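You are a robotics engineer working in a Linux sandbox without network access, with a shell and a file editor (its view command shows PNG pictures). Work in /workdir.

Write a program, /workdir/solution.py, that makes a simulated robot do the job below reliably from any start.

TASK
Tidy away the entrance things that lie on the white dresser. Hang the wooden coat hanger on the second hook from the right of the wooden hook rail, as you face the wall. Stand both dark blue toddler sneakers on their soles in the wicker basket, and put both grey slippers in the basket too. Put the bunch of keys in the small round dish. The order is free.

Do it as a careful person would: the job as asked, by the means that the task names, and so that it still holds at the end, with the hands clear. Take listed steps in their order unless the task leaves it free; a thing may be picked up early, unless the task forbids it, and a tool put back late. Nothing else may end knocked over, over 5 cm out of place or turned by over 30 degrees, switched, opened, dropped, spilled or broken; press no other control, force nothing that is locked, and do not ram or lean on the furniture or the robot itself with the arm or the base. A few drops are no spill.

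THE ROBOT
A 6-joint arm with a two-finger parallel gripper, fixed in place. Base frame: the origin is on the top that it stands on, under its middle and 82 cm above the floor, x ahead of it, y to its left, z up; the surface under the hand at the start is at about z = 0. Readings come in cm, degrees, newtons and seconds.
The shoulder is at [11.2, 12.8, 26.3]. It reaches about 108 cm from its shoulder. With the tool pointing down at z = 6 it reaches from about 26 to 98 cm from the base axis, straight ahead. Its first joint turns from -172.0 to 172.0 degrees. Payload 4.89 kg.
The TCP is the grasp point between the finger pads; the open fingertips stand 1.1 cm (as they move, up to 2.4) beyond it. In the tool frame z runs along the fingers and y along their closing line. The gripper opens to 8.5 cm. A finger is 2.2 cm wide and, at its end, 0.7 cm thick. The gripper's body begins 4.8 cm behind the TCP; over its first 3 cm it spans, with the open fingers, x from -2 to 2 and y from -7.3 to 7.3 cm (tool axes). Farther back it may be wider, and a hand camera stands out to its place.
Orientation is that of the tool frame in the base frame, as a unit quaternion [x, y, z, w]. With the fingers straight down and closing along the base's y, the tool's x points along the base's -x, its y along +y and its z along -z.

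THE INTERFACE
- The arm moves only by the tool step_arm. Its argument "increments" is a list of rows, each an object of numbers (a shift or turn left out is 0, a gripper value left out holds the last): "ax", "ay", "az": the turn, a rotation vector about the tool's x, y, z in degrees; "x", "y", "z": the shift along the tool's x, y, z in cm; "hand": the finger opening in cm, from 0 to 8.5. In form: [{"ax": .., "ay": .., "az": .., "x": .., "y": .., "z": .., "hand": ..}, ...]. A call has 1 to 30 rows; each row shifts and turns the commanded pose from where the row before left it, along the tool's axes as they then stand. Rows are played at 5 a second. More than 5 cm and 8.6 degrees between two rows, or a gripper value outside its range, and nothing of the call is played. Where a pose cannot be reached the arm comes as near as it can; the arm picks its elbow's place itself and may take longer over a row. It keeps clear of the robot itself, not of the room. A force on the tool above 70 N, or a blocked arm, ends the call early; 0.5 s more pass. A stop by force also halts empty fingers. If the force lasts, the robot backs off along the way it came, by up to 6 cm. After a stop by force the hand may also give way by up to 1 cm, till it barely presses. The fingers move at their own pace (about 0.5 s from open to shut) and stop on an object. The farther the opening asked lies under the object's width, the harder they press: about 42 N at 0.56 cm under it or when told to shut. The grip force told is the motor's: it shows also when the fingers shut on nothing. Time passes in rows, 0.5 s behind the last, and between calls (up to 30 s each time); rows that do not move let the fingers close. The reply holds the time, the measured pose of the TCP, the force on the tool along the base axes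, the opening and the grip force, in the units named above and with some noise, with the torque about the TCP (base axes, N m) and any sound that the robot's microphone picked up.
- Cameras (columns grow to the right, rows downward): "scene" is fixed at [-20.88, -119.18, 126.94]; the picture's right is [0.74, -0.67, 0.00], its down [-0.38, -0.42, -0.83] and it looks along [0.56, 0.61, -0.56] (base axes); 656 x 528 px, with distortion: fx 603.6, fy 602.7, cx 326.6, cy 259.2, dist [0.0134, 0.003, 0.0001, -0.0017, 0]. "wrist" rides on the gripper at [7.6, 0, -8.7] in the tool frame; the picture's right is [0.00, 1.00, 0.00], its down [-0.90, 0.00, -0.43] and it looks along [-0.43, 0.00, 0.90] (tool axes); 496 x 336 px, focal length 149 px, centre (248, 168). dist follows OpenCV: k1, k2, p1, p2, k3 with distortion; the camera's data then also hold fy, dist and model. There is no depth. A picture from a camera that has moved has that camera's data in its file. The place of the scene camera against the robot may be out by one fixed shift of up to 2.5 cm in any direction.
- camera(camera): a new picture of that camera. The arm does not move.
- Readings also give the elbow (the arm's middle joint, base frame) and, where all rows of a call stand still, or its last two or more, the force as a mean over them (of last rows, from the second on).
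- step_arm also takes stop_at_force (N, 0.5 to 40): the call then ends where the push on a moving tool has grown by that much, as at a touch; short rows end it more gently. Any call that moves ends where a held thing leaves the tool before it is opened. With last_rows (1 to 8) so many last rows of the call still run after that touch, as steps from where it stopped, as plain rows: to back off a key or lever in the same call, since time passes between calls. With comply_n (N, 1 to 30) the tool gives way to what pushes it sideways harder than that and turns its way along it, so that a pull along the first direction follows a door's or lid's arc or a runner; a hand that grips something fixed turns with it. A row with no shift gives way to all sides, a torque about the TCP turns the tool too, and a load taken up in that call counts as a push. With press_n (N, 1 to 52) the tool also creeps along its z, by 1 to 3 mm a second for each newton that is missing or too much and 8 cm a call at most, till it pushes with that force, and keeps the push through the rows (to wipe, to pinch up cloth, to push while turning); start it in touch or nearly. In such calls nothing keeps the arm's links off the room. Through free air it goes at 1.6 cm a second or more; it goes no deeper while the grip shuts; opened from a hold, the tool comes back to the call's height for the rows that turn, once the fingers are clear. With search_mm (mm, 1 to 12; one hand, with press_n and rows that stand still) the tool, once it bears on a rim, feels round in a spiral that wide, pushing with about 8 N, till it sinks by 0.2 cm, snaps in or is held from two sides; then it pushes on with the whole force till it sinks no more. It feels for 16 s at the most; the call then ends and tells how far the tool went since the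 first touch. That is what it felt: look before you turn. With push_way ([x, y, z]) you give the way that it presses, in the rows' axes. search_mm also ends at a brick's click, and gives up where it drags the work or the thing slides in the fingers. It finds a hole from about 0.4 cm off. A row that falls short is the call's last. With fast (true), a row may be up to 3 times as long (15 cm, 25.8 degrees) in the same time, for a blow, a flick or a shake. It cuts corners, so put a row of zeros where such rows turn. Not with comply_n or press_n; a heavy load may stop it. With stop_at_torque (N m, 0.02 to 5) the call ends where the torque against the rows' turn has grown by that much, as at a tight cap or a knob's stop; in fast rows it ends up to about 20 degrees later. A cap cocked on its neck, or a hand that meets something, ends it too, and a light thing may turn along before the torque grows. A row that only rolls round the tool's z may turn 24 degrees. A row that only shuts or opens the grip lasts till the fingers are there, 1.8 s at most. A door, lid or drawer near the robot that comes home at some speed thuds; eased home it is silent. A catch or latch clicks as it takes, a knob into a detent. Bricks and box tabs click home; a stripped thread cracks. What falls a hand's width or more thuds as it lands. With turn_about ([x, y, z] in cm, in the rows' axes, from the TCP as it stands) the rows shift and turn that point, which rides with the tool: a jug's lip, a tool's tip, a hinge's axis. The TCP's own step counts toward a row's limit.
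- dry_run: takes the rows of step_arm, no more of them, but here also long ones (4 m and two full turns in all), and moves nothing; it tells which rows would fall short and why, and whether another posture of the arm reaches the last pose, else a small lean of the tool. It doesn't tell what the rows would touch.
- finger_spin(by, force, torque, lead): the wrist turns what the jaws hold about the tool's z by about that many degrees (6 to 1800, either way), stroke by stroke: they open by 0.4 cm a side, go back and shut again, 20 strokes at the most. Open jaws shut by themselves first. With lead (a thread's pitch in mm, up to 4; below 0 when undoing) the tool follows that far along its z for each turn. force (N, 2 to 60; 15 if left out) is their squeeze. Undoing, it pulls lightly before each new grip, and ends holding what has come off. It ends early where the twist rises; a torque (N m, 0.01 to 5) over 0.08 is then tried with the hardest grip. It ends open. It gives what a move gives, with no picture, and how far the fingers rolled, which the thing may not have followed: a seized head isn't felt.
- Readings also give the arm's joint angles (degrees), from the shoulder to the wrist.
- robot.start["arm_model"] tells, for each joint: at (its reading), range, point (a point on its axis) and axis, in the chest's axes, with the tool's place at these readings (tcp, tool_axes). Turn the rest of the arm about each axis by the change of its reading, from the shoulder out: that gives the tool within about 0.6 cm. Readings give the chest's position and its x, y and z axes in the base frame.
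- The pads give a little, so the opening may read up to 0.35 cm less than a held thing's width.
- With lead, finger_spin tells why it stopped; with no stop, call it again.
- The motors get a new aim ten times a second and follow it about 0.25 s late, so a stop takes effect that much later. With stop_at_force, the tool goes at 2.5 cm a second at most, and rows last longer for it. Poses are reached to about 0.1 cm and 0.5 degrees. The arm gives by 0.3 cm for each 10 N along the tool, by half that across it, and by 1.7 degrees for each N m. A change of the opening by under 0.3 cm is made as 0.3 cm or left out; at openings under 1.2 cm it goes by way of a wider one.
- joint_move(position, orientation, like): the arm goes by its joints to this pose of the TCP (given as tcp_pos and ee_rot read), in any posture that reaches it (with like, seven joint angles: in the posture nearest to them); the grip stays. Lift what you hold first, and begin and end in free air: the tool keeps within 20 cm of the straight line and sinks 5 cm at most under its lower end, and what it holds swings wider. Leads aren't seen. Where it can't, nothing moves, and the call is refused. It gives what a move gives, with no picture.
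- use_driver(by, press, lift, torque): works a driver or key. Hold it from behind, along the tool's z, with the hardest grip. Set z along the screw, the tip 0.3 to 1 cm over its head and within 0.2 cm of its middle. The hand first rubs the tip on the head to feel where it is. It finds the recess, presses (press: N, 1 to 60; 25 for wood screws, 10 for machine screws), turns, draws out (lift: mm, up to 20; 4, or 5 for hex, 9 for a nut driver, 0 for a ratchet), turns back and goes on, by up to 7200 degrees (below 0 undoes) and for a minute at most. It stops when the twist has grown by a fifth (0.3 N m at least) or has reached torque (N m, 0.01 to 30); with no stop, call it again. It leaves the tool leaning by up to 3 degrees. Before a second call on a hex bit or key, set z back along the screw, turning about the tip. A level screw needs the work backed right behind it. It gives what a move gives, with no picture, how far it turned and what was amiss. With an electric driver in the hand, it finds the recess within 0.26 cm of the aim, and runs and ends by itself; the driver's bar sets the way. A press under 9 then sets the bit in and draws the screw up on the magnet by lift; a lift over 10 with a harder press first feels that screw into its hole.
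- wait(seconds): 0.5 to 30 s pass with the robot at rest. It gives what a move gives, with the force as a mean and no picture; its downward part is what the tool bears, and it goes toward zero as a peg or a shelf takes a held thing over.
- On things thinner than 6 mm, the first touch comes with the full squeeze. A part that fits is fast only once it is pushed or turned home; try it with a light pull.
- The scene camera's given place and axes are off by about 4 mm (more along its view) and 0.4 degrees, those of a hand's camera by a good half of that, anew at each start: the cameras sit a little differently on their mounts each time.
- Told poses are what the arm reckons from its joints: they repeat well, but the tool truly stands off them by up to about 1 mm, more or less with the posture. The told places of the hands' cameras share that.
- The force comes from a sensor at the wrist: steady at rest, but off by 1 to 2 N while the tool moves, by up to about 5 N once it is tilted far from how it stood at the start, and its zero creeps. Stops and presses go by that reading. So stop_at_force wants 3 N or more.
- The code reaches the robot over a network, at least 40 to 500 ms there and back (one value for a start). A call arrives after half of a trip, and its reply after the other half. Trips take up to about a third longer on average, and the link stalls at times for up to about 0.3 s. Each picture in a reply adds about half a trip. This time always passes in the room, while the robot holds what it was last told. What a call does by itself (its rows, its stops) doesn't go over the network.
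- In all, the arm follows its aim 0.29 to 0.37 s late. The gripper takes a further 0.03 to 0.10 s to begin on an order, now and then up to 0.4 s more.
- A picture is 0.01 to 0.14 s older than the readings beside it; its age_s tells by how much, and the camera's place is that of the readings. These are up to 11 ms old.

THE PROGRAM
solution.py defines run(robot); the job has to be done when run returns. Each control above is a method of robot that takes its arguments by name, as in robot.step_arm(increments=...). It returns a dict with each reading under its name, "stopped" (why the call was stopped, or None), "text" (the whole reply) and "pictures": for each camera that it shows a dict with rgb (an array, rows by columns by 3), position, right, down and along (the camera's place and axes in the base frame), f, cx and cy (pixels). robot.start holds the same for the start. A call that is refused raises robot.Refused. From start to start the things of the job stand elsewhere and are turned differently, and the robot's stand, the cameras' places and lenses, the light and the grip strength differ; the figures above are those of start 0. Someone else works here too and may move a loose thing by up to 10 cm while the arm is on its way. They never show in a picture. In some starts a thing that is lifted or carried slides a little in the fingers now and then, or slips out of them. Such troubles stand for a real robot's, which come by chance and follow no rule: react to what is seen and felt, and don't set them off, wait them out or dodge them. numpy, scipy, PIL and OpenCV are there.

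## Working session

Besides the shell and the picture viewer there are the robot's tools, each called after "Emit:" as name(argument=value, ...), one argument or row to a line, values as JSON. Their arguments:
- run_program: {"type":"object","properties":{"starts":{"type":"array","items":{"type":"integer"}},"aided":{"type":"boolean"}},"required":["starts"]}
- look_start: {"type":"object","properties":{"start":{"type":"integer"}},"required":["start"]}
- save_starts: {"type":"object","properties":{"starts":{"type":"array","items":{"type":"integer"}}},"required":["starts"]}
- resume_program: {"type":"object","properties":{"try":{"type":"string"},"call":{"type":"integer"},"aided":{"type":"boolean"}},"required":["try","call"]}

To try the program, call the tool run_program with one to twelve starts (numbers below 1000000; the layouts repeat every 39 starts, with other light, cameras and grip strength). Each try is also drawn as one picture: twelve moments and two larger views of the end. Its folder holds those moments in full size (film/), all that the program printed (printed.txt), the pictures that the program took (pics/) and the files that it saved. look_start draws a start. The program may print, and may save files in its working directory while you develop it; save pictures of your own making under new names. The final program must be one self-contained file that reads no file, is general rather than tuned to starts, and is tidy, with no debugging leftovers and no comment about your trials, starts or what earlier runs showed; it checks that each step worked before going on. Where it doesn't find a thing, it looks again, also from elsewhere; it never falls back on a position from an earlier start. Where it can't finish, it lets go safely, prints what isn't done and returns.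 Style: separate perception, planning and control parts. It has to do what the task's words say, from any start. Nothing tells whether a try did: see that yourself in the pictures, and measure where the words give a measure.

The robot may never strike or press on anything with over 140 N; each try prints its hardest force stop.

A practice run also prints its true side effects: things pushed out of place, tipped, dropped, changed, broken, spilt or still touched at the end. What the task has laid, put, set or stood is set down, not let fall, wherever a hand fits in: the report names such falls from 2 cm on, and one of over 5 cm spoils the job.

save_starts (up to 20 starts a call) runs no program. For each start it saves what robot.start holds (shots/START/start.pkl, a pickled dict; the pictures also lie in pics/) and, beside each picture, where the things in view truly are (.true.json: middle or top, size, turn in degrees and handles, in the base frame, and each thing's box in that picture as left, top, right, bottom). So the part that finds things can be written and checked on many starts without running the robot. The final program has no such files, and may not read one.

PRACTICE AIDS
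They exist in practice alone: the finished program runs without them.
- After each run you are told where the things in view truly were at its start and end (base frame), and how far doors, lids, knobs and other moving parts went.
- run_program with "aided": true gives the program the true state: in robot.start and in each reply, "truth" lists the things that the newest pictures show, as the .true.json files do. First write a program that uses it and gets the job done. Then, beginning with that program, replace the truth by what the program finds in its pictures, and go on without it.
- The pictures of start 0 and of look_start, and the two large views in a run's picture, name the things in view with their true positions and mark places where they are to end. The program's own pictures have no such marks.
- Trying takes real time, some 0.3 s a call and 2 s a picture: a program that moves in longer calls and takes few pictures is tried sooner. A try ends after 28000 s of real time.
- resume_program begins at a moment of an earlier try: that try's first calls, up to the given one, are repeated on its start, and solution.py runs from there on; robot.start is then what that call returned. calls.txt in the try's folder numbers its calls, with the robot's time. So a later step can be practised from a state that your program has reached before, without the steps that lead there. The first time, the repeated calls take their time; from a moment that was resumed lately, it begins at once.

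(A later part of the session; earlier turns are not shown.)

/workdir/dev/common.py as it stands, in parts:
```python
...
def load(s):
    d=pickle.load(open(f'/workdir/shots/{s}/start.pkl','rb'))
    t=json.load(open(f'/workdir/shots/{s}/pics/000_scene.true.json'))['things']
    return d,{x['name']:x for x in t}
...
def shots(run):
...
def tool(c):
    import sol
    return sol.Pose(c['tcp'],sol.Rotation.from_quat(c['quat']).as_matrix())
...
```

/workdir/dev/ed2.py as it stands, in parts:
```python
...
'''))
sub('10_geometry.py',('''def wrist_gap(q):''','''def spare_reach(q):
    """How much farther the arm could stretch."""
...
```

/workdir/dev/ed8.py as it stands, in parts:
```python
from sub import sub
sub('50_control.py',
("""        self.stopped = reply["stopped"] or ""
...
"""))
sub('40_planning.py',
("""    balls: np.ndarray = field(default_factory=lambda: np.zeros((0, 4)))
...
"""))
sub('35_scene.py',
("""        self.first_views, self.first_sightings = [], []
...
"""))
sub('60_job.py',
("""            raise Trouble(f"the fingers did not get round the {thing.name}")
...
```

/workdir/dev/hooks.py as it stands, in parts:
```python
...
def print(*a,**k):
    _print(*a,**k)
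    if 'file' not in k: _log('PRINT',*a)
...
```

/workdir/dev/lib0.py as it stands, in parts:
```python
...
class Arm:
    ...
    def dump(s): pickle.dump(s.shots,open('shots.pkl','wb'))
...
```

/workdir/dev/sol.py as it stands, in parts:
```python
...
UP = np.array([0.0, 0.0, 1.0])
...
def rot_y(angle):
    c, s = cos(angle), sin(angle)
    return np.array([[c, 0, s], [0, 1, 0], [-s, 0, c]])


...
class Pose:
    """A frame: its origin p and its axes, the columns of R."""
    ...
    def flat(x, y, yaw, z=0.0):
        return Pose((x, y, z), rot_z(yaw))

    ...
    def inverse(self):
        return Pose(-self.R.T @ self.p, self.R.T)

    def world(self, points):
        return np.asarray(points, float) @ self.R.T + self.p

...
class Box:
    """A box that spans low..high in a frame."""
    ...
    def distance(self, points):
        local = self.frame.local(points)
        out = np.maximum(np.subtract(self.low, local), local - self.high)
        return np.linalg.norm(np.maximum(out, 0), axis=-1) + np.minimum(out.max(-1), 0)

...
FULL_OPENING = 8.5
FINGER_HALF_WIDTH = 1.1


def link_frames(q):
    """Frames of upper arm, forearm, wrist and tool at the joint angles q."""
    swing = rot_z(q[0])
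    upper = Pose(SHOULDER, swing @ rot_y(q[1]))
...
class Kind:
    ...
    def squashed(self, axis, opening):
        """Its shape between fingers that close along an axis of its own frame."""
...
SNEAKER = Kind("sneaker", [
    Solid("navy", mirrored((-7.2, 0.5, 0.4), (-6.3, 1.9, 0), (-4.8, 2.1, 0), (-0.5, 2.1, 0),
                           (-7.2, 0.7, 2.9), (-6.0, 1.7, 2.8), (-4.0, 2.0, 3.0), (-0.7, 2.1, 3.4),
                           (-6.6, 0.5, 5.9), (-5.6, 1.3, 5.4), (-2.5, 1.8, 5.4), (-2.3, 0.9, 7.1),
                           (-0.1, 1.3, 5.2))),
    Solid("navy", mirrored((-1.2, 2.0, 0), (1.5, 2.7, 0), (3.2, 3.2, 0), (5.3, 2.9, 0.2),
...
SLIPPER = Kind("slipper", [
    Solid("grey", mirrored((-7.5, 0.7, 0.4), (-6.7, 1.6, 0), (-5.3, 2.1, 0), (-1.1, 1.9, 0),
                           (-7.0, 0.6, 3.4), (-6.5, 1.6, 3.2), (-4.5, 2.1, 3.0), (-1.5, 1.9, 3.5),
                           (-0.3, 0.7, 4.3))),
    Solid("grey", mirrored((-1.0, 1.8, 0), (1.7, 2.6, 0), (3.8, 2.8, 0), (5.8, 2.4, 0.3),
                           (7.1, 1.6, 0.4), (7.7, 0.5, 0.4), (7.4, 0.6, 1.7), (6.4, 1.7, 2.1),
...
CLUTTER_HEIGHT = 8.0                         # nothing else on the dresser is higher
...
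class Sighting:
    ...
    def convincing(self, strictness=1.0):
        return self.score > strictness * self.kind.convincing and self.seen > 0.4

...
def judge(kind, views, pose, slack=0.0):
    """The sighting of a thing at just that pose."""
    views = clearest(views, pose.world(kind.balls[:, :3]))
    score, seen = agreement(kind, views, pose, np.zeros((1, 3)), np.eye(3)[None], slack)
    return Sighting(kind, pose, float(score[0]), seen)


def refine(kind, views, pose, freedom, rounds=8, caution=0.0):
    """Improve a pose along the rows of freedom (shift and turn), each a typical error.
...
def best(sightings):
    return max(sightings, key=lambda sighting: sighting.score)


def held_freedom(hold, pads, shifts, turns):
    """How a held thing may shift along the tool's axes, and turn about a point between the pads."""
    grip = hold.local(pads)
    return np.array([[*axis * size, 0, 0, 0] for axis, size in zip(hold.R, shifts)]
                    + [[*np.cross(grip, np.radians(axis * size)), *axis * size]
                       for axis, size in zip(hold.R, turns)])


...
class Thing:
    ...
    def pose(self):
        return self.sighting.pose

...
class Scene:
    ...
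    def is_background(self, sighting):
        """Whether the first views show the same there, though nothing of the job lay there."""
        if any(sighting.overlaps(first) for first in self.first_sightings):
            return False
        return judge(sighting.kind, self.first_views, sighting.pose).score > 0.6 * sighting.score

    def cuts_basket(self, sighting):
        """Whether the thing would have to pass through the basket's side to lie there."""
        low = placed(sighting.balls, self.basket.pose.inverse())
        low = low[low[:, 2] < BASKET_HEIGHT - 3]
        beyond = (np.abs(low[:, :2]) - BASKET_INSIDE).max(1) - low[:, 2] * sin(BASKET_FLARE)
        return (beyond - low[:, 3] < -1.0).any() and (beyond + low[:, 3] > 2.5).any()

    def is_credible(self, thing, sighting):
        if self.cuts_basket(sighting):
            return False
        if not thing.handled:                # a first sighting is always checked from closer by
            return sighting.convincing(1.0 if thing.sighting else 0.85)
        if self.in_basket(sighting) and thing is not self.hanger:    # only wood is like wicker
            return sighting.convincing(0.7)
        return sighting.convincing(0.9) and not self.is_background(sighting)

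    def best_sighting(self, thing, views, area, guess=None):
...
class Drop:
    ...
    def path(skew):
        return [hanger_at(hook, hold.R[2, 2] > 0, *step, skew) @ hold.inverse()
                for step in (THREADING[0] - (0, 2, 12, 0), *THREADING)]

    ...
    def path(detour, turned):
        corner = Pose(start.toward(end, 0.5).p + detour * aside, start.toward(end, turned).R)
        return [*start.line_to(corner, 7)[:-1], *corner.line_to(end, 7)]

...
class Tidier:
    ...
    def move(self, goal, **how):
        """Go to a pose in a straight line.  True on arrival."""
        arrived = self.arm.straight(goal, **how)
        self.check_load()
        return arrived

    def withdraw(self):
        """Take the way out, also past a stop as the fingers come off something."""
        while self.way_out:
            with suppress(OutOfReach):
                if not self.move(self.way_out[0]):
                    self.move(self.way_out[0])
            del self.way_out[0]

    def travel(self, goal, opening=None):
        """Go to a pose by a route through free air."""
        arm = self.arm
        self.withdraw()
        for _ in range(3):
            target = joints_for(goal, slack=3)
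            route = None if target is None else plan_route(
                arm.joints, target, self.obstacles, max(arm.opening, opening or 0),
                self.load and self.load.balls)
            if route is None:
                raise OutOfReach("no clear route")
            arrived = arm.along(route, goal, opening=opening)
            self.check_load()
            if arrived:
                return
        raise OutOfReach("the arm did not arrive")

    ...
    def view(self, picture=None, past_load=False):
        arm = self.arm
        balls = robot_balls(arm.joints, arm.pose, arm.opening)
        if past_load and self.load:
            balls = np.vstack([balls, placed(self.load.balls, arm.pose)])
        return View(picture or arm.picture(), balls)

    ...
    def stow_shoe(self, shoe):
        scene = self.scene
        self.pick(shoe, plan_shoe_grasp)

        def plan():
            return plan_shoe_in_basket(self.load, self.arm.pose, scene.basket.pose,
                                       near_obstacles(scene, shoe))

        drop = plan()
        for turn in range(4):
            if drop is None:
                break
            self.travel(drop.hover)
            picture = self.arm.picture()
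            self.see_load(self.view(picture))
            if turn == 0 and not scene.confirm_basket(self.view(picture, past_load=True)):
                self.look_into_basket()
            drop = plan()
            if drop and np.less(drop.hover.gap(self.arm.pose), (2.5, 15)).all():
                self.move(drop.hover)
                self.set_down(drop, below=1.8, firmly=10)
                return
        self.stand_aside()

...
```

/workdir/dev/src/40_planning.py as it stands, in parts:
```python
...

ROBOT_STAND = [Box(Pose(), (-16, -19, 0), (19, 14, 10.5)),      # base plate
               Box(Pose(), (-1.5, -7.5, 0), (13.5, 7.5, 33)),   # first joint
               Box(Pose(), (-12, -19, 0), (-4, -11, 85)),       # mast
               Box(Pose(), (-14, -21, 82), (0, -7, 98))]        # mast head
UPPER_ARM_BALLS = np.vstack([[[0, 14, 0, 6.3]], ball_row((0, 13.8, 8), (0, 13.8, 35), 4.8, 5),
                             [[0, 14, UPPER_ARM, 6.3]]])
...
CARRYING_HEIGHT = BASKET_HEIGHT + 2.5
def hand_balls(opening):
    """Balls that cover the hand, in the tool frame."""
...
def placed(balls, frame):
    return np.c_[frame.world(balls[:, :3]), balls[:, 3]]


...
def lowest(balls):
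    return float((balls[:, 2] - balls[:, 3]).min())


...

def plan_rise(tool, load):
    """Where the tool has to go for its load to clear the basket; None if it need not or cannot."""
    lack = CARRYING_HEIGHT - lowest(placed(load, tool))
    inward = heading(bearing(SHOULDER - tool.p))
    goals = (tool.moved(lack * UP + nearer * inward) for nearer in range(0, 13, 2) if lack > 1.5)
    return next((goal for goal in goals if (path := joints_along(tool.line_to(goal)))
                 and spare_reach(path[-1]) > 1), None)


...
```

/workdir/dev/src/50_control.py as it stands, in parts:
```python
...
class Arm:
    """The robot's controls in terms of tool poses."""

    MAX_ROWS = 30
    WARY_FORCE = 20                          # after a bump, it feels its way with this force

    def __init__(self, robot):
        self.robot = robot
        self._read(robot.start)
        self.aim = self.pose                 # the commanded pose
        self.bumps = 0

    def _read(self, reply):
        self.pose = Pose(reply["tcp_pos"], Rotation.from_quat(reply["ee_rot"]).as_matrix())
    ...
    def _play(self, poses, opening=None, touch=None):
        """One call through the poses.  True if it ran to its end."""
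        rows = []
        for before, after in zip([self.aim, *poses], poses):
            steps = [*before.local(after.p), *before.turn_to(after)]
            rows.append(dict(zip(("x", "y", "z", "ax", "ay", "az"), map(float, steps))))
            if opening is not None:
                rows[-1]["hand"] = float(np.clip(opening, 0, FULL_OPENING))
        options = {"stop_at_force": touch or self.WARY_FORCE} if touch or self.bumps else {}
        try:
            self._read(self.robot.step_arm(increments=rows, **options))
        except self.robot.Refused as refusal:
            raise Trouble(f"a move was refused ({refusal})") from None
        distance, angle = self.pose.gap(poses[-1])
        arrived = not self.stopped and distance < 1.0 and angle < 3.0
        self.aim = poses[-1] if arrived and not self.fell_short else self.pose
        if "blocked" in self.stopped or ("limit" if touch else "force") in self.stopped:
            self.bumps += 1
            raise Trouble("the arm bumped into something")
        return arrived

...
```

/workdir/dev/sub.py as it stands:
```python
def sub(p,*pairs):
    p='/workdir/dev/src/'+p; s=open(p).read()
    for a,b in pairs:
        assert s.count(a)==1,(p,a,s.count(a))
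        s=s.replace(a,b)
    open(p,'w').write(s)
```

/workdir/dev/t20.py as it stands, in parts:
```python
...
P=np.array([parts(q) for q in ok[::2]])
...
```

```bash
cd /workdir/runs; grep "see_held_shoe sneaker\|STOP.*set_down\|plan_shoe_drop" 040_start7/log.txt | cut -c1-230; python - <<'EOF'
import glob,re,numpy as np
E=[]
for f in sorted(glob.glob('/workdir/runs/0[34]*/log.txt')):
    L=open(f).read().split('\n'); last=None
    for l in L:
        m=re.match(r'\[(\d+)\] see_held_shoe (\w+) ([-\d.]+).*err \[(.*?)\].*see_load<stow_shoe',l)
        if m: last=[f.split('/')[-2],m.group(1),m.group(2),float(m.group(4).split()[2]),None,None]
        m=re.match(r'\[(\d+)\] plan_shoe_drop \[(.*?)\]',l)
        if m and last: last[4]=float(m.group(2).split()[2])
        m=re.match(r'\[(\d+)\] STOP .*set_down<stow_shoe \[(.*?)\]',l)
        if m and last and last[4]: last[5]=round(float(m.group(2).split()[2])-last[4],1)
        if 'look_into_basket<check_shoe' in l and last: E.append(last); last=None
for k in ('sneaker','slipper'):
    e=[x for x in E if x[2]==k]; print(k,len(e),'no stop',sum(x[5] is None for x in e),'zerr',np.percentile([x[3] for x in e],[0,5,50,95,100]),'short',np.percentile([x[5] for x in e if x[5] is not None],[0,5,50,95,100]))
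    print([x for x in e if x[5] is None or x[5]>1.5])
EOF
```

```text
[29] plan_shoe_drop [72.1 46.8  5.4] q [ 27  54  78 148  94 -56] tilt 17 open  slide  (0.2s) plan_shoe_in_basket<plan<stow_shoe<work_on
[31] plan_shoe_drop [72.1 47.   4.9] q [ 29  55  73 142 100 -54] tilt 16 open  slide  (0.1s) plan_shoe_in_basket<plan<stow_shoe<work_on
[34] STOP stopped in row 15: the force on the tool changed by as much as was asked; the commanded po straight<move<set_down<stow_shoe [72.2 46.9  4.7] [ 0.1 -1.4  1.4] [ 29  56   0  73 142 100 -54]
[50] plan_shoe_drop [51.6 46.4  5. ] q [ 30  44  88 118  82 -59] tilt 16 open  slide  (0.1s) plan_shoe_in_basket<plan<stow_shoe<work_on
[52] plan_shoe_drop [51.5 46.4  5. ] q [ 31  44  88 118  82 -61] tilt 16 open  slide  (0.1s) plan_shoe_in_basket<plan<stow_shoe<work_on
[55] STOP stopped in row 16: the force on the tool changed by as much as was asked; the commanded po straight<move<set_down<stow_shoe [51.4 46.5  4.7] [0.2 0.4 0.5] [ 31  44   0  88 118  82 -61]
[71] see_held_shoe sneaker 0.52 seen 0.9 at [27.3  4.2 14.3] yaw -52 tilt 26 | err [-0.8 -0.4 -1.7] -4 ttilt 0 (0.7s) see_load<pick<stow_shoe<work_on
[73] see_held_shoe sneaker 0.50 seen 0.9 at [27.3  4.3 18.2] yaw -52 tilt 27 | err [-0.8 -0.4 -1.8] -4 ttilt 0 (0.6s) see_load<pick<stow_shoe<work_on
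[73] plan_shoe_drop [58.5 47.4  6.2] q [ 31  45  86 131  90 -61] tilt 0 open  slide  (0.0s) plan_shoe_in_basket<plan<stow_shoe<work_on
[75] see_held_shoe sneaker 0.46 seen 0.9 at [57.9 44.9 15.9] yaw -89 tilt 3 | err [-0.8 -0.9 -1.8] -3 ttilt 24 (0.6s) see_load<stow_shoe<work_on<tidy
[75] plan_shoe_drop [58.6 47.5  6.2] q [ 31  45  86 131  90 -61] tilt 0 open  slide  (0.0s) plan_shoe_in_basket<plan<stow_shoe<work_on
[78] STOP stopped in row 14: the force on the tool changed by as much as was asked; the commanded po straight<move<set_down<stow_shoe [58.5 47.5  6.6] [ 0.2 -0.4 -0.7] [ 31  45   0  86 131  90 -62]
[91] see_held_shoe sneaker 0.51 seen 0.9 at [59.4 -1.5 15.7] yaw -11 tilt 2 | err [0.2 0.3 0.1] -1 ttilt 0 (0.6s) see_load<pick<stow_shoe<work_on
[91] plan_shoe_drop [66.  46.7  5.2] q [ 27  53  71 120  89 -70] tilt 4 open  slide  (0.1s) plan_shoe_in_basket<plan<stow_shoe<work_on
[94] see_held_shoe sneaker 0.46 seen 0.9 at [65.8 44.9 16.3] yaw -91 tilt 6 | err [ 0.3 -0.1  0.2] -2 ttilt 4 (0.6s) see_load<stow_shoe<work_on<tidy
[94] plan_shoe_drop [66.1 46.6  5.2] q [ 27  53  71 120  89 -71] tilt 4 open  slide  (0.1s) plan_shoe_in_basket<plan<stow_shoe<work_on
[97] STOP stopped in row 15: the force on the tool changed by as much as was asked; the commanded po straight<move<set_down<stow_shoe [66.1 46.6  5.1] [-0.3 -0.1  1.2] [ 27  53   0  71 120  88 -71]
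sneaker 51 no stop 4 zerr [-2.6  -1.95 -0.1   0.4   0.5 ] short [-1.5 -1.3 -0.1  0.5  0.6]
[['032_start12', '71', 'sneaker', -1.7, 7.4, None], ['039_start227', '73', 'sneaker', -2.6, 8.3, None], ['039_start227', '94', 'sneaker', -1.6, 7.8, None], ['040_start32', '87', 'sneaker', -2.3, 7.7, None]]
slipper 52 no stop 0 zerr [-0.5   -0.2    0.05   0.345  0.7  ] short [-0.9   -0.845 -0.3    0.2    5.4  ]
[['031_start18', '51', 'slipper', -0.1, 5.8, 5.4]]
```

```bash
cd /workdir/dev; sed -n 400,448p src/30_perception.py; sed -n 20,120p src/20_things.py
```

```text
    return max(sightings, key=lambda sighting: sighting.score)


def held_freedom(hold, pads, shifts, turns):
    """How a held thing may shift along the tool's axes, and turn about a point between the pads."""
    grip = hold.local(pads)
    return np.array([[*axis * size, 0, 0, 0] for axis, size in zip(hold.R, shifts)]
                    + [[*np.cross(grip, np.radians(axis * size)), *axis * size]
                       for axis, size in zip(hold.R, turns)])


def see_held_shoe(kind, view, tool, hold):
    """The sighting of a held shoe, which can slide along the pads and pivot between them."""
    def fit(start, caution):
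        freedom = held_freedom(start, (0, 0, 0), (0.5, 0.15, 0.4), (2.0, 5.0, 1.5))
        return refine(kind, [view], tool @ start, freedom, 14, caution)

    stayed = fit(hold, 0.03)
    slid = best(fit(Pose((0, 0, 1), rot_y(pivot)) @ hold, 0.01) for pivot in (0, -14, -28, 14))
    return slid if slid.score > stayed.score + 0.05 else stayed


def see_held_hanger(view, tool, hold, taken):
    """The sighting of the held hanger, which sags about the place where it was taken."""
    pads = Pose((0, 0, 2))
    starts = [pads @ Pose(R=rot_y(pivot)) @ pads.inverse() @ taken for pivot in range(-60, 25, 6)]
    return best(refine(HANGER_CLOSE_UP, [view], tool @ start,
                       held_freedom(start, pads.p, (0.4, 0.2, 0.3), (4, 3, 2.5)), 12, caution=0.006)
                for start in [hold, *starts])


def came_along(left, view, rise):
    """Whether a thing that was let go has followed the hand as that rose."""
    freedom = 2 * settling_freedom(left.pose)
    now = best(refine(left.kind, [view], left.pose.moved(share * rise * UP), freedom, rounds=12)
               for share in (0, 0.5, 1, 1.2))
    return now.convincing(0.8) and now.middle[2] - left.middle[2] > 0.5 * rise


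def find_hanging(views, hook):
    """The hanger if it hangs on the hook, else None."""
    found = best(refine(HANGER, views, hanger_at(hook, overturned, *HANGING), ANY_WAY, rounds=12)
                 for overturned in (False, True))
    x, y, z = hook.local(found.pose.world(HANGER_LOOP))
    return found if found.convincing() and abs(x) < 2 and -7.5 < y and abs(z - 64) < 2 else None


def search_fallen_hanger(views, area, height=36):
    """Sightings of the hanger however it lies or leans, from where several views all show wood.
    colour: str
    points: np.ndarray
    radius: float
    weight: float = 1.0
    outlined = True
    facing = None


@dataclass(eq=False)
class Kind:
    """A kind of thing: its pieces for perception and its bulk for planning."""
    name: str
    pieces: list                             # later ones cover earlier ones
    balls: np.ndarray = None                 # rows of x, y, z, radius
    rests: tuple = (Pose(),)                 # the ways in which it can lie
    cell: float = 0.8                        # how finely it has to be searched for
    period: float = 360.0                    # the turn after which it looks the same
    convincing: float = 0.45                 # the score from which on a sighting counts
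    soft_width: float = 0.0                  # a grip narrower than this squashes it

    @property
    def corners(self):
        return np.vstack([piece.corners for piece in self.pieces
                          if isinstance(piece, Solid) and piece.outlined])

    def squashed(self, axis, opening):
        """Its shape between fingers that close along an axis of its own frame."""
        if opening >= self.soft_width:
            return self
        middle = self.corners.mean(0)
        squash = (1 - opening / self.soft_width) * np.outer(axis, axis)
        return replace(self, pieces=[
            replace(piece, corners=piece.corners - (piece.corners - middle) @ squash)
            for piece in self.pieces])


def ball_row(start, end, radius, count):
    return np.c_[np.linspace(start, end, count), np.full(count, radius)]


def mirrored(*points):
    """The points and their images on the other side of y = 0."""
    return np.vstack([points, np.multiply(points, (1, -1, 1))])


def block(xs, ys, zs):
    return np.array(list(itertools.product(xs, ys, zs)), float)


def slab(*outline, thickness=1.4):
    return np.array([[x, y, z] for z in (0, thickness) for x, y in outline], float)


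def arc(centre, radius, start=0, end=360, count=25):
    return np.array([np.add(centre, radius * heading(a)) for a in np.linspace(start, end, count)])


def rounded(half_x, half_y, radius, z):
    """The outline of a level rectangle with round corners."""
    return np.vstack([arc((x * (half_x - radius), y * (half_y - radius), z), radius, a, a + 90, 5)
                      for x, y, a in ((1, 1, 0), (-1, 1, 90), (-1, -1, 180), (1, -1, 270))])


def shoe_rests(half_width, height):
    """A shoe on its sole, on either side, and upside down."""
    on_side = [Pose(half_width * UP, rot_x(96 * way) @ rot_z(5 * way)) @ Pose(-height / 2 * UP)
               for way in (1, -1)]
    return Pose(), *on_side, Pose((0, 0, height - 1), rot_x(180) @ rot_y(-15))


SNEAKER = Kind("sneaker", [
    Solid("navy", mirrored((-7.2, 0.5, 0.4), (-6.3, 1.9, 0), (-4.8, 2.1, 0), (-0.5, 2.1, 0),
                           (-7.2, 0.7, 2.9), (-6.0, 1.7, 2.8), (-4.0, 2.0, 3.0), (-0.7, 2.1, 3.4),
                           (-6.6, 0.5, 5.9), (-5.6, 1.3, 5.4), (-2.5, 1.8, 5.4), (-2.3, 0.9, 7.1),
                           (-0.1, 1.3, 5.2))),
    Solid("navy", mirrored((-1.2, 2.0, 0), (1.5, 2.7, 0), (3.2, 3.2, 0), (5.3, 2.9, 0.2),
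                           (6.5, 2.0, 0.2), (7.3, 0.8, 0.4), (7.2, 0.8, 2.1), (6.5, 1.5, 2.5),
                           (4.5, 2.3, 2.5), (2.8, 2.8, 2.2), (4.6, 0.9, 3.3), (2.0, 1.2, 3.8),
                           (-0.8, 2.0, 3.5), (-1.2, 1.1, 5.7))),
    Solid("any", mirrored((-6.6, 0.5, 5.9), (-5.6, 1.3, 5.4), (-2.6, 1.5, 5.4), (-2.3, 0.9, 7.1),
                          (-0.8, 0.9, 5.7)), facing=(0, 0, 1), weight=0)],
    np.vstack([ball_row((-5.2, 0, 2.2), (-1.5, 0, 2.2), 2.2, 3),
               ball_row((-5.0, 0, 4.1), (-1.5, 0, 5.0), 2.0, 3),
               ball_row((3.2, -1.3, 1.9), (3.2, 1.3, 1.9), 1.9, 2),
               [[1.0, 0, 2.7, 2.7], [5.6, 0, 1.8, 1.8]]]),
    shoe_rests(2.6, 7.2))

SLIPPER = Kind("slipper", [
    Solid("grey", mirrored((-7.5, 0.7, 0.4), (-6.7, 1.6, 0), (-5.3, 2.1, 0), (-1.1, 1.9, 0),
                           (-7.0, 0.6, 3.4), (-6.5, 1.6, 3.2), (-4.5, 2.1, 3.0), (-1.5, 1.9, 3.5),
                           (-0.3, 0.7, 4.3))),
    Solid("grey", mirrored((-1.0, 1.8, 0), (1.7, 2.6, 0), (3.8, 2.8, 0), (5.8, 2.4, 0.3),
                           (7.1, 1.6, 0.4), (7.7, 0.5, 0.4), (7.4, 0.6, 1.7), (6.4, 1.7, 2.1),
                           (3.9, 2.5, 2.1), (3.6, 0.8, 2.9), (-0.9, 1.8, 3.6), (-0.3, 0.8, 4.4))),
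    Solid("dark", mirrored((-6.6, 0.6, 3.3), (-6.2, 1.2, 3.2), (-4.4, 1.6, 2.9), (-2.0, 1.45, 3.1),
                           (-1.0, 0.9, 4.1), (-0.1, 0.3, 4.4)), facing=(0, 0, 1), weight=2),
    Solid("dark", mirrored((-7.4, 0.6, 0), (-6.7, 1.6, 0), (1.7, 2.5, 0), (3.8, 2.7, 0),
                           (5.8, 2.3, 0), (7.5, 0.6, 0.2)), facing=(0, 0, -1))],
    np.vstack([ball_row((-5.6, 0, 2.0), (0.5, 0, 2.3), 2.05, 4),
               [[3.2, 1.2, 1.6, 1.6], [3.2, -1.2, 1.6, 1.6], [6.0, 0, 1.5, 1.5]]]),
    shoe_rests(2.3, 4.4), soft_width=4.3)
```

```bash
cd /workdir/dev; cat > t73.py <<'EOF'
from common import *
import sol,re,os,sys
from sol import *
from multiprocessing import Pool
def collect(run):
    try: S=shots(run)
    except Exception as e: return []
    W={c['call']:c for c in S if c['cam']=='wrist'}
    out=[]; hold=None
    for l in open(f'/workdir/runs/{run}/log.txt'):
        m=re.match(r'\[(\d+)\] refine (sneaker|slipper) .* at \[(.*?)\] yaw (-?\d+) tilt (\d+) .*confirm<pick<',l)
        if m:
            hold=None
            if int(m.group(5))<8:
                p=np.array(m.group(3).split(),float); t=tool(W[int(m.group(1))])
                hold=t.inverse()@Pose.flat(p[0],p[1],float(m.group(4)),p[2]); hold.p[1]-=hold.world(3*UP)[1]
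        m=re.match(r'\[(\d+)\] see_held_shoe (\w+) ',l)
        if m and hold is not None:
            c=W[int(m.group(1))]
            T=[x for n,x in c['T'].items() if ('toddler' in n if m.group(2)=='sneaker' else 'slipper' in n)]
            if not T: continue
            x=min(T,key=lambda x:np.linalg.norm(np.array(x['centre'])-c['tcp']))
            if np.linalg.norm(np.array(x['centre'])-c['tcp'])<9:
                out.append(dict(run=run,call=int(m.group(1)),kind=m.group(2),hold=(hold.p,hold.R),c={k:v for k,v in c.items() if k not in('T','truth','V')},x=x,where='lift' if 'see_load<pick' in l else 'over'))
    return out
if __name__=='__main__':
    runs=[r for r in sorted(os.listdir('/workdir/runs')) if 26<=int(r[:3]) and os.path.exists(f'/workdir/runs/{r}/shots.pkl')]
    with Pool(4) as p: D=sum(p.map(collect,runs),[])
    pickle.dump(D,open('held4.pkl','wb')); print(len(runs),len(D))
EOF
nproc; time python t73.py
cat > t74.py <<'EOF'
from common import *
import sol,sys
from sol import *
from multiprocessing import Pool
D=[d for d in pickle.load(open('held4.pkl','rb')) if d['kind']=='sneaker']
def one(d):
    c=d['c']; V=view(c); t=tool(c); hold=Pose(*d['hold']); kind=SNEAKER
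    def fit(start, caution):
        freedom = held_freedom(start, (0, 0, 0), (0.5, 0.15, 0.4), (2.0, 5.0, 1.5))
        return refine(kind, [V], t @ start, freedom, 14, caution)
    a=fit(hold,.03); b=best(fit(Pose((0, 0, 1), rot_y(pivot)) @ hold, 0.01) for pivot in (0, -14, -28, 14))
    def err(P): return (round(float(np.linalg.norm(P.world((0,0,3.6))-d['x']['centre'])),1),round(P.tilt-d['x'].get('tilt',0)))
    return d['run'],d['call'],d['where'],err(t@hold),round(a.score,2),err(a.pose),round(b.score,2),err(b.pose),round(c['width'],1)
if __name__=='__main__':
    with Pool(4) as p: R=p.map(one,D)
    print(len(R))
    for r in R:
        if r[6]>r[4]+.03 or r[5][0]>1.2: print(*r)
EOF
time python t74.py
```

```text
2
60 439
228
026_start65 78 over (0.4, 0) 0.45 (1.5, 8) 0.51 (1.6, 13) 4.3
026_start66 81 lift (0.5, 0) 0.51 (0.4, 2) 0.55 (0.4, 5) 4.3
026_start67 86 over (0.4, -1) 0.31 (0.4, 1) 0.4 (2.0, 25) 4.3
026_start68 77 over (0.3, 0) 0.39 (0.5, 1) 0.43 (1.5, 2) 4.3
026_start69 109 lift (0.5, -8) 0.48 (0.6, -2) 0.52 (1.0, 1) 4.2
026_start69 111 over (0.4, 0) 0.32 (0.5, -1) 0.39 (0.7, -3) 4.2
026_start70 83 lift (0.4, 0) 0.47 (0.7, 3) 0.54 (2.2, 6) 4.3
026_start70 85 over (0.3, 0) 0.45 (0.2, 1) 0.51 (2.0, 5) 4.3
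026_start71 69 lift (0.3, -3) 0.52 (0.6, -4) 0.58 (0.9, 11) 4.5
026_start71 71 over (0.3, -4) 0.41 (0.7, -1) 0.49 (1.9, -1) 4.5
026_start71 90 over (1.3, -4) 0.27 (1.1, -4) 0.38 (1.1, 10) 4.0
026_start72 69 lift (0.3, 0) 0.47 (0.1, 2) 0.55 (0.6, 14) 4.2
026_start72 71 lift (0.3, 0) 0.47 (0.1, 2) 0.54 (0.6, 14) 4.2
026_start73 78 over (0.3, 0) 0.34 (0.4, 2) 0.4 (2.2, 26) 4.3
026_start74 71 over (0.5, 0) 0.33 (0.3, 2) 0.4 (1.0, 4) 4.3
026_start74 225 lift (0.9, -12) 0.52 (0.7, -12) 0.59 (0.6, -7) 4.1
026_start74 227 lift (0.9, -12) 0.52 (0.6, -12) 0.59 (0.6, -6) 4.1
026_start74 229 over (0.9, -8) 0.25 (0.7, -4) 0.36 (0.4, -9) 4.1
026_start76 71 over (0.3, 0) 0.35 (0.3, 1) 0.39 (1.4, 20) 4.4
026_start76 73 over (0.3, 0) 0.41 (0.3, -2) 0.5 (1.3, -12) 4.3
027_start39 72 over (0.2, 0) 0.43 (1.3, 5) 0.46 (1.6, 2) 4.2
027_start40 122 over (0.4, -3) 0.46 (0.4, 3) 0.52 (1.8, 5) 4.2
027_start40 155 over (0.1, 0) 0.39 (0.2, 0) 0.45 (1.4, 3) 4.2
027_start41 70 lift (0.4, 0) 0.5 (0.3, 1) 0.54 (1.2, 15) 4.4
027_start41 72 over (0.5, 0) 0.34 (0.3, 1) 0.4 (1.8, 27) 4.4
027_start41 74 over (0.4, 0) 0.46 (1.0, -4) 0.52 (2.0, -2) 4.3
027_start42 71 over (0.3, 0) 0.35 (0.2, 1) 0.4 (1.2, 13) 4.2
027_start42 89 over (0.3, 0) 0.42 (0.4, 3) 0.49 (2.0, 6) 4.3
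027_start43 71 over (0.2, -1) 0.41 (0.7, 1) 0.47 (1.6, 2) 4.3
027_start43 89 over (0.3, 0) 0.4 (0.5, 1) 0.45 (1.6, 13) 4.3
027_start44 96 over (0.3, 0) 0.39 (0.4, 2) 0.44 (0.6, 10) 4.3
027_start45 72 over (0.6, 0) 0.39 (0.9, 1) 0.44 (1.5, 5) 4.2
027_start46 73 over (0.5, 0) 0.39 (0.7, -1) 0.51 (1.0, -6) 4.3
027_start47 68 over (0.7, 0) 0.42 (0.6, 0) 0.46 (2.1, 7) 4.3
027_start48 87 lift (0.8, 0) 0.47 (1.2, 5) 0.51 (1.5, 9) 4.4
027_start48 89 over (0.8, 0) 0.45 (0.8, 1) 0.5 (2.2, 13) 4.4
027_start49 77 over (0.6, 0) 0.35 (0.5, 1) 0.44 (1.6, 13) 4.3
027_start49 93 lift (0.6, 0) 0.53 (0.5, 1) 0.57 (0.5, 5) 4.2
027_start49 95 over (0.6, 0) 0.41 (0.5, 2) 0.49 (1.9, 12) 4.2
027_start49 97 over (0.6, 0) 0.42 (0.7, 6) 0.5 (1.1, 4) 4.2
027_start50 77 over (0.3, -1) 0.45 (0.4, 0) 0.49 (1.2, 1) 4.2
027_start50 93 lift (0.4, 0) 0.5 (0.1, 4) 0.54 (0.4, 6) 4.4
027_start50 95 over (0.4, 0) 0.32 (0.2, 1) 0.37 (0.7, 1) 4.4
029_start134 69 lift (0.3, 0) 0.48 (0.2, 4) 0.53 (0.8, 10) 4.2
029_start134 71 over (0.3, 0) 0.44 (0.1, 2) 0.49 (1.7, 14) 4.2
029_start134 89 over (0.2, 0) 0.49 (0.2, 3) 0.53 (0.4, 3) 4.2
029_start137 97 over (0.5, 0) 0.35 (0.7, 1) 0.4 (1.6, -4) 4.3
031_start12 71 over (0.2, -1) 0.34 (0.2, 1) 0.42 (1.7, 13) 4.2
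031_start12 89 over (0.3, 0) 0.39 (0.1, 0) 0.43 (1.4, -1) 4.2
031_start19 85 over (0.5, -4) 0.44 (0.5, -2) 0.51 (0.7, 2) 4.1
031_start19 104 over (0.5, 0) 0.37 (0.5, 2) 0.42 (1.7, 19) 4.4
031_start21 89 lift (0.3, 0) 0.47 (0.2, 1) 0.53 (0.6, 6) 4.4
031_start21 91 over (0.3, 0) 0.33 (0.4, -2) 0.41 (1.1, 4) 4.4
031_start21 95 over (0.2, 0) 0.39 (0.1, 2) 0.44 (1.6, 15) 4.4
031_start7 104 lift (0.3, 0) 0.5 (0.4, 2) 0.54 (0.6, 10) 4.4
031_start7 106 over (0.3, 0) 0.46 (0.3, 1) 0.51 (1.4, 13) 4.4
032_start12 71 over (0.3, 0) 0.32 (0.4, 2) 0.42 (1.8, 15) 4.3
032_start12 89 over (0.3, 0) 0.4 (0.2, 1) 0.45 (2.0, 4) 4.3
032_start25 69 lift (0.3, 0) 0.48 (0.2, 2) 0.52 (0.5, 8) 4.3
032_start30 69 lift (0.4, 0) 0.5 (0.4, 0) 0.54 (0.4, 11) 4.2
032_start30 71 over (0.4, 0) 0.44 (0.5, 1) 0.49 (1.5, 19) 4.2
032_start7 71 lift (0.4, 0) 0.47 (0.4, 1) 0.51 (0.8, 19) 4.2
032_start7 91 over (0.3, 0) 0.49 (1.4, 6) 0.51 (1.3, 10) 4.4
035_start12 71 over (0.3, 0) 0.34 (0.1, 2) 0.4 (1.8, 15) 4.3
035_start12 89 over (0.4, 0) 0.38 (0.3, -1) 0.42 (1.6, -3) 4.3
035_start22 71 over (0.2, 0) 0.42 (0.2, 1) 0.46 (1.0, 14) 4.3
035_start22 89 over (0.3, 0) 0.5 (1.6, 5) 0.51 (1.8, 5) 4.3
035_start3 82 lift (0.3, 0) 0.46 (0.3, 1) 0.5 (0.8, 11) 4.3
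035_start3 84 over (0.3, -1) 0.43 (0.5, 3) 0.46 (1.3, 11) 4.3
035_start3 103 over (0.4, -1) 0.43 (0.7, 4) 0.48 (1.4, 3) 4.2
035_start30 71 over (0.6, 0) 0.45 (0.6, 3) 0.49 (1.6, 20) 4.2
035_start36 89 over (0.5, 0) 0.42 (0.5, 2) 0.46 (1.2, 12) 4.3
035_start9 89 lift (0.2, 0) 0.52 (0.2, 1) 0.56 (0.5, 5) 4.2
039_start227 69 lift (0.3, -6) 0.51 (0.5, -5) 0.57 (1.7, 11) 4.3
039_start227 71 lift (0.3, -6) 0.51 (0.6, -6) 0.58 (1.7, 10) 4.3
039_start227 73 over (0.2, 1) 0.43 (1.7, 5) 0.48 (2.1, 0) 4.3
039_start227 90 lift (0.6, -17) 0.29 (0.5, -16) 0.46 (1.3, 1) 4.2
039_start227 92 lift (0.5, -17) 0.28 (0.4, -16) 0.44 (1.4, 0) 4.2
039_start227 94 over (0.6, -8) 0.28 (1.2, -9) 0.39 (1.4, 4) 4.2
040_start17 89 over (0.3, 0) 0.45 (0.4, 2) 0.5 (1.7, 8) 4.2
040_start2 72 over (0.6, -3) 0.28 (0.5, -1) 0.34 (1.4, 25) 4.2
040_start20 69 lift (0.4, 0) 0.51 (0.4, 1) 0.55 (0.5, 5) 4.2
040_start224 71 over (0.2, 0) 0.38 (0.3, 1) 0.42 (2.0, 6) 4.2
040_start224 89 over (0.2, 0) 0.34 (0.3, 1) 0.42 (2.0, 15) 4.3
040_start25 87 lift (0.4, 1) 0.46 (0.3, 1) 0.5 (0.8, 4) 4.3
040_start25 89 over (0.4, 0) 0.35 (0.3, 0) 0.4 (0.7, 4) 4.3
040_start30 87 lift (0.5, -4) 0.47 (0.2, -3) 0.52 (1.7, 23) 4.3
040_start30 89 lift (0.5, -5) 0.47 (0.3, -3) 0.51 (1.9, 23) 4.3
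040_start30 91 over (0.5, -2) 0.47 (0.2, -8) 0.52 (0.8, -7) 4.3
040_start32 83 lift (0.3, -5) 0.53 (0.4, -4) 0.62 (0.7, 13) 4.4
040_start32 85 lift (0.4, -5) 0.52 (0.4, -5) 0.63 (0.8, 14) 4.4
040_start32 87 over (0.4, -1) 0.44 (0.7, 3) 0.51 (2.2, -2) 4.4
040_start32 192 lift (0.4, -6) 0.42 (0.3, -6) 0.49 (0.5, -2) 4.6
040_start32 194 over (0.7, -7) 0.27 (0.4, -6) 0.35 (0.8, -7) 4.2
040_start32 196 over (0.6, 3) 0.39 (0.2, 5) 0.49 (0.9, -6) 4.2
040_start7 71 lift (0.4, 1) 0.47 (0.3, 1) 0.52 (1.9, 26) 4.2
040_start7 73 lift (0.4, 1) 0.46 (0.3, 1) 0.5 (1.9, 25) 4.2
040_start7 75 over (0.3, 0) 0.45 (0.3, -2) 0.5 (1.2, -7) 4.2
real	0m13.193s
user	0m21.388s
sys	0m2.111s

real	1m17.438s
user	2m30.498s
sys	0m1.248s
```

```bash
cd /workdir/dev; cat > t75.py <<'EOF'
from common import *
import sol,sys
from sol import *
from multiprocessing import Pool
D=pickle.load(open('held4.pkl','rb'))
def one(d):
    c=d['c']; V=view(c); t=tool(c); hold=Pose(*d['hold']); kind=(SNEAKER if d['kind']=='sneaker' else SLIPPER).squashed(hold.R[1],c['width'])
    def fit(start, caution):
        freedom = held_freedom(start, (0, 0, 0), (0.5, 0.15, 0.4), (2.0, 5.0, 1.5))
        return refine(kind, [V], t @ start, freedom, 14, caution)
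    def err(P): return (round(float(np.linalg.norm(P.world((0,0,3.6 if d['kind']=='sneaker' else 2.2))-d['x']['centre'])),1),round(P.tilt-d['x'].get('tilt',0)))
    r=dict(run=d['run'],call=d['call'],kind=d['kind'],where=d['where'])
    r['none']=(judge(kind,[V],t@hold).score,*err(t@hold))
    for k in (.03,.05,.08): s=fit(hold,k); r[k]=(s.score,*err(s.pose))
    s=best(fit(Pose((0, 0, 1), rot_y(pivot)) @ hold, 0.01) for pivot in (0, -14, -28, 14)); r['slid']=(s.score,*err(s.pose))
    return r
if __name__=='__main__':
    with Pool(2) as p: R=p.map(one,D)
    pickle.dump(R,open('r75.pkl','wb'))
EOF
time python t75.py; cat > t76.py <<'EOF'
import pickle,numpy as np
R=pickle.load(open('r75.pkl','rb'))
for kind in ('sneaker','slipper'):
    Q=[r for r in R if r['kind']==kind]; print(kind,len(Q))
    for k in ('none',.03,.05,.08):
        for th in (.05,.08,.1,.12,.15,.2,9):
            e=np.array([(r['slid'] if r['slid'][0]>r[k][0]+th else r[k])[1:] for r in Q]); e=np.abs(e)
            print('  ',k,th,'mean %.2f %.1f'%tuple(e.mean(0)),'>1.2cm',(e[:,0]>1.2).sum(),'>12deg',(e[:,1]>12).sum(),'max',e.max(0))
    for r in Q:
        if r['none'][1]>1.1 or abs(r['none'][2])>10: print(r['run'],r['call'],r['where'],*[(k,round(r[k][0],2),*r[k][1:]) for k in('none',.03,.05,'slid')])
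EOF
python t76.py
```

```text
sneaker 228
   none 0.05 mean 1.07 8.6 >1.2cm 84 >12deg 58 max [ 2.2 27. ]
   none 0.08 mean 0.99 7.4 >1.2cm 76 >12deg 49 max [ 2.2 27. ]
   none 0.1 mean 0.94 6.5 >1.2cm 71 >12deg 42 max [ 2.2 27. ]
   none 0.12 mean 0.87 5.7 >1.2cm 63 >12deg 37 max [ 2.2 26. ]
   none 0.15 mean 0.76 4.2 >1.2cm 49 >12deg 26 max [ 2.2 26. ]
   none 0.2 mean 0.50 1.9 >1.2cm 15 >12deg 7 max [ 2.2 17. ]
   none 9 mean 0.39 1.0 >1.2cm 1 >12deg 2 max [ 1.3 17. ]
   0.03 0.05 mean 0.65 3.7 >1.2cm 37 >12deg 20 max [ 2.2 27. ]
   0.03 0.08 mean 0.49 2.5 >1.2cm 13 >12deg 6 max [ 2. 25.]
   0.03 0.1 mean 0.46 2.2 >1.2cm 9 >12deg 2 max [ 1.8 15. ]
   0.03 0.12 mean 0.45 2.0 >1.2cm 7 >12deg 0 max [ 1.7 12. ]
   0.03 0.15 mean 0.45 2.0 >1.2cm 7 >12deg 0 max [ 1.7 12. ]
   0.03 0.2 mean 0.44 2.2 >1.2cm 5 >12deg 2 max [ 1.7 16. ]
   0.03 9 mean 0.44 2.2 >1.2cm 5 >12deg 2 max [ 1.7 16. ]
   0.05 0.05 mean 0.74 4.4 >1.2cm 49 >12deg 29 max [ 2.2 27. ]
   0.05 0.08 mean 0.51 2.3 >1.2cm 18 >12deg 9 max [ 2.2 25. ]
   0.05 0.1 mean 0.45 1.8 >1.2cm 9 >12deg 3 max [ 2.2 25. ]
   0.05 0.12 mean 0.42 1.6 >1.2cm 4 >12deg 0 max [ 2.1 12. ]
   0.05 0.15 mean 0.40 1.5 >1.2cm 3 >12deg 0 max [ 1.4 12. ]
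   0.05 0.2 mean 0.39 1.7 >1.2cm 0 >12deg 2 max [ 1.1 16. ]
   0.05 9 mean 0.39 1.7 >1.2cm 0 >12deg 2 max [ 1.1 16. ]
   0.08 0.05 mean 0.83 5.4 >1.2cm 58 >12deg 35 max [ 2.2 27. ]
   0.08 0.08 mean 0.66 3.5 >1.2cm 40 >12deg 22 max [ 2.2 27. ]
   0.08 0.1 mean 0.57 2.4 >1.2cm 26 >12deg 13 max [ 2.2 25. ]
   0.08 0.12 mean 0.49 1.8 >1.2cm 17 >12deg 5 max [ 2.2 15. ]
   0.08 0.15 mean 0.43 1.5 >1.2cm 8 >12deg 1 max [ 2. 14.]
   0.08 0.2 mean 0.38 1.5 >1.2cm 1 >12deg 2 max [ 2. 16.]
   0.08 9 mean 0.37 1.5 >1.2cm 0 >12deg 2 max [ 1.1 16. ]
026_start71 90 over ('none', 0.23, 1.3, -4) (0.03, 0.27, 1.1, -4) (0.05, 0.27, 1.1, -4) ('slid', 0.38, 1.1, 10)
026_start74 225 lift ('none', 0.33, 0.9, -12) (0.03, 0.52, 0.7, -12) (0.05, 0.51, 0.7, -12) ('slid', 0.59, 0.6, -7)
026_start74 227 lift ('none', 0.33, 0.9, -12) (0.03, 0.52, 0.6, -12) (0.05, 0.51, 0.6, -12) ('slid', 0.59, 0.6, -6)
039_start227 90 lift ('none', 0.27, 0.6, -17) (0.03, 0.29, 0.5, -16) (0.05, 0.29, 0.5, -16) ('slid', 0.46, 1.3, 1)
039_start227 92 lift ('none', 0.25, 0.5, -17) (0.03, 0.28, 0.4, -16) (0.05, 0.28, 0.4, -16) ('slid', 0.44, 1.4, 0)
slipper 211
   none 0.05 mean 0.61 2.4 >1.2cm 7 >12deg 2 max [ 1.7 14. ]
   none 0.08 mean 0.57 2.1 >1.2cm 6 >12deg 2 max [ 1.7 14. ]
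   none 0.1 mean 0.55 2.0 >1.2cm 6 >12deg 2 max [ 1.7 14. ]
   none 0.12 mean 0.52 1.8 >1.2cm 4 >12deg 2 max [ 1.7 14. ]
   none 0.15 mean 0.48 1.6 >1.2cm 4 >12deg 2 max [ 1.7 14. ]
   none 0.2 mean 0.45 1.3 >1.2cm 3 >12deg 2 max [ 1.4 14. ]
   none 9 mean 0.38 0.8 >1.2cm 0 >12deg 0 max [1. 4.]
   0.03 0.05 mean 0.45 1.2 >1.2cm 2 >12deg 1 max [ 1.3 14. ]
   0.03 0.08 mean 0.42 1.0 >1.2cm 0 >12deg 0 max [1.2 5. ]
   0.03 0.1 mean 0.42 1.0 >1.2cm 0 >12deg 0 max [0.9 5. ]
   0.03 0.12 mean 0.42 1.0 >1.2cm 0 >12deg 0 max [0.9 5. ]
   0.03 0.15 mean 0.42 1.0 >1.2cm 0 >12deg 0 max [0.9 5. ]
   0.03 0.2 mean 0.42 1.0 >1.2cm 0 >12deg 0 max [0.9 5. ]
   0.03 9 mean 0.42 1.0 >1.2cm 0 >12deg 0 max [0.9 5. ]
   0.05 0.05 mean 0.45 1.2 >1.2cm 3 >12deg 1 max [ 1.4 14. ]
   0.05 0.08 mean 0.40 0.9 >1.2cm 2 >12deg 0 max [ 1.4 10. ]
   0.05 0.1 mean 0.38 0.8 >1.2cm 0 >12deg 0 max [1.2 4. ]
   0.05 0.12 mean 0.38 0.8 >1.2cm 0 >12deg 0 max [1.2 4. ]
   0.05 0.15 mean 0.38 0.8 >1.2cm 0 >12deg 0 max [0.9 4. ]
   0.05 0.2 mean 0.38 0.8 >1.2cm 0 >12deg 0 max [0.9 4. ]
   0.05 9 mean 0.38 0.8 >1.2cm 0 >12deg 0 max [0.9 4. ]
   0.08 0.05 mean 0.48 1.4 >1.2cm 3 >12deg 1 max [ 1.4 14. ]
   0.08 0.08 mean 0.44 1.1 >1.2cm 3 >12deg 1 max [ 1.4 14. ]
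   0.08 0.1 mean 0.41 0.9 >1.2cm 2 >12deg 1 max [ 1.4 14. ]
   0.08 0.12 mean 0.40 0.9 >1.2cm 1 >12deg 1 max [ 1.4 14. ]
   0.08 0.15 mean 0.39 0.8 >1.2cm 1 >12deg 0 max [1.4 3. ]
   0.08 0.2 mean 0.39 0.8 >1.2cm 0 >12deg 0 max [1.2 3. ]
   0.08 9 mean 0.38 0.8 >1.2cm 0 >12deg 0 max [0.9 3. ]
real	3m14.793s
user	6m19.643s
sys	0m3.015s
```

```bash
cd /workdir/dev; cat > ed9.py <<'EOF'
from sub import sub
sub('30_perception.py',
("    stayed = fit(hold, 0.03)\n","    stayed = fit(hold, 0.05)\n"),
("stayed.score + 0.05 else stayed","stayed.score + 0.14 else stayed"))
sub('50_control.py',
("""        self.aim = poses[-1] if arrived and not self.fell_short else self.pose
""","""        self.aim = poses[-1] if arrived and not self.fell_short else self.pose
        if distance > 0.25 + self.GIVE * np.linalg.norm(self.force):     # rows add up small errors
            self.aim = Pose(self.pose.p, self.aim.R)
"""),
("""    MAX_ROWS = 30
""","""    MAX_ROWS = 30
    GIVE = 0.03                              # cm by which the arm gives to each newton
"""))
sub('40_planning.py',
("""ROBOT_STAND = [Box(Pose(), (-16, -19, 0), (19, 14, 10.5)),      # base plate
               Box(Pose(), (-1.5, -7.5, 0), (13.5, 7.5, 33)),   # first joint
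               Box(Pose(), (-12, -19, 0), (-4, -11, 85)),       # mast
               Box(Pose(), (-14, -21, 82), (0, -7, 98))]        # mast head
""",""),
('''def plan_rise(tool, load):
    """Where the tool has to go for its load to clear the basket; None if it need not or cannot."""
    lack = CARRYING_HEIGHT - lowest(placed(load, tool))
''','''def plan_rise(tool, balls, height=CARRYING_HEIGHT):
    """Where the tool has to go to lift its balls to a height; None if it need not or cannot."""
    lack = height - lowest(placed(balls, tool))
'''))
sub('10_geometry.py',
("""FINGER_HALF_WIDTH = 1.1
""","""FINGER_HALF_WIDTH = 1.1
ROBOT_STAND = [Box(Pose(), (-16, -19, 0), (19, 14, 10.5)),      # base plate
               Box(Pose(), (-1.5, -7.5, 0), (13.5, 7.5, 33)),   # first joint
               Box(Pose(), (-12, -19, 0), (-4, -11, 85)),       # mast
               Box(Pose(), (-14, -21, 82), (0, -7, 98))]        # mast head
"""))
sub('35_scene.py',
("""        if self.cuts_basket(sighting):
            return False
""","""        if self.cuts_basket(sighting) or ROBOT_STAND[0].distance(sighting.middle) < 0:
            return False
"""),
("""        return sighting.convincing(0.9) and not self.is_background(sighting)
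""","""        strictness = 0.75 if thing in self.shoes else 0.9
        return sighting.convincing(strictness) and not self.is_background(sighting)
"""))
sub('60_job.py',
("""        arm = self.arm
        self.withdraw()
        for _ in range(3):
""","""        arm = self.arm
        self.withdraw()
        rise = plan_rise(arm.aim, hand_balls(arm.opening), CLUTTER_HEIGHT + 2.5)
        if rise:                             # the hand has been left among the things
            self.move(rise)
        for _ in range(3):
"""))
s=open('src/60_job.py').read(); assert s.count('below=1.8')==2
open('src/60_job.py','w').write(s.replace('below=1.8','below=3.5'))
EOF
python ed9.py; sh build.sh debug; awk 'length>100{print FILENAME": "FNR}' src/*.py; grep -n "ROBOT_STAND" src/*; python - <<'EOF'
from common import *
import os
# closest that any job thing lies to the stand's plate
import sol
m=[]
for s in sorted(map(int,os.listdir('/workdir/shots'))):
    d,T=load(s)
    for n in ('left toddler sneaker','right toddler sneaker','left kids slipper','right kids slipper','bunch of keys','key dish','wooden hanger'):
        if n in T:
            p=np.array(T[n].get('centre',T[n].get('top'))); m.append((round(float(sol.ROBOT_STAND[0].distance(p)),1),s,n))
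print(sorted(m)[:6])
EOF
```

```text
src/10_geometry.py:138:ROBOT_STAND = [Box(Pose(), (-16, -19, 0), (19, 14, 10.5)),      # base plate
src/35_scene.py:96:        if self.cuts_basket(sighting) or ROBOT_STAND[0].distance(sighting.middle) < 0:
src/40_planning.py:75:                   box_gap(every, ROBOT_STAND), ball_gap(np.vstack([wrist, front]), upper) - 1.8,
[(6.2, 32, 'left toddler sneaker'), (7.2, 20, 'right toddler sneaker'), (7.4, 29, 'left toddler sneaker'), (8.5, 25, 'right toddler sneaker'), (9.1, 37, 'left toddler sneaker'), (9.7, 7, 'right toddler sneaker')]
```

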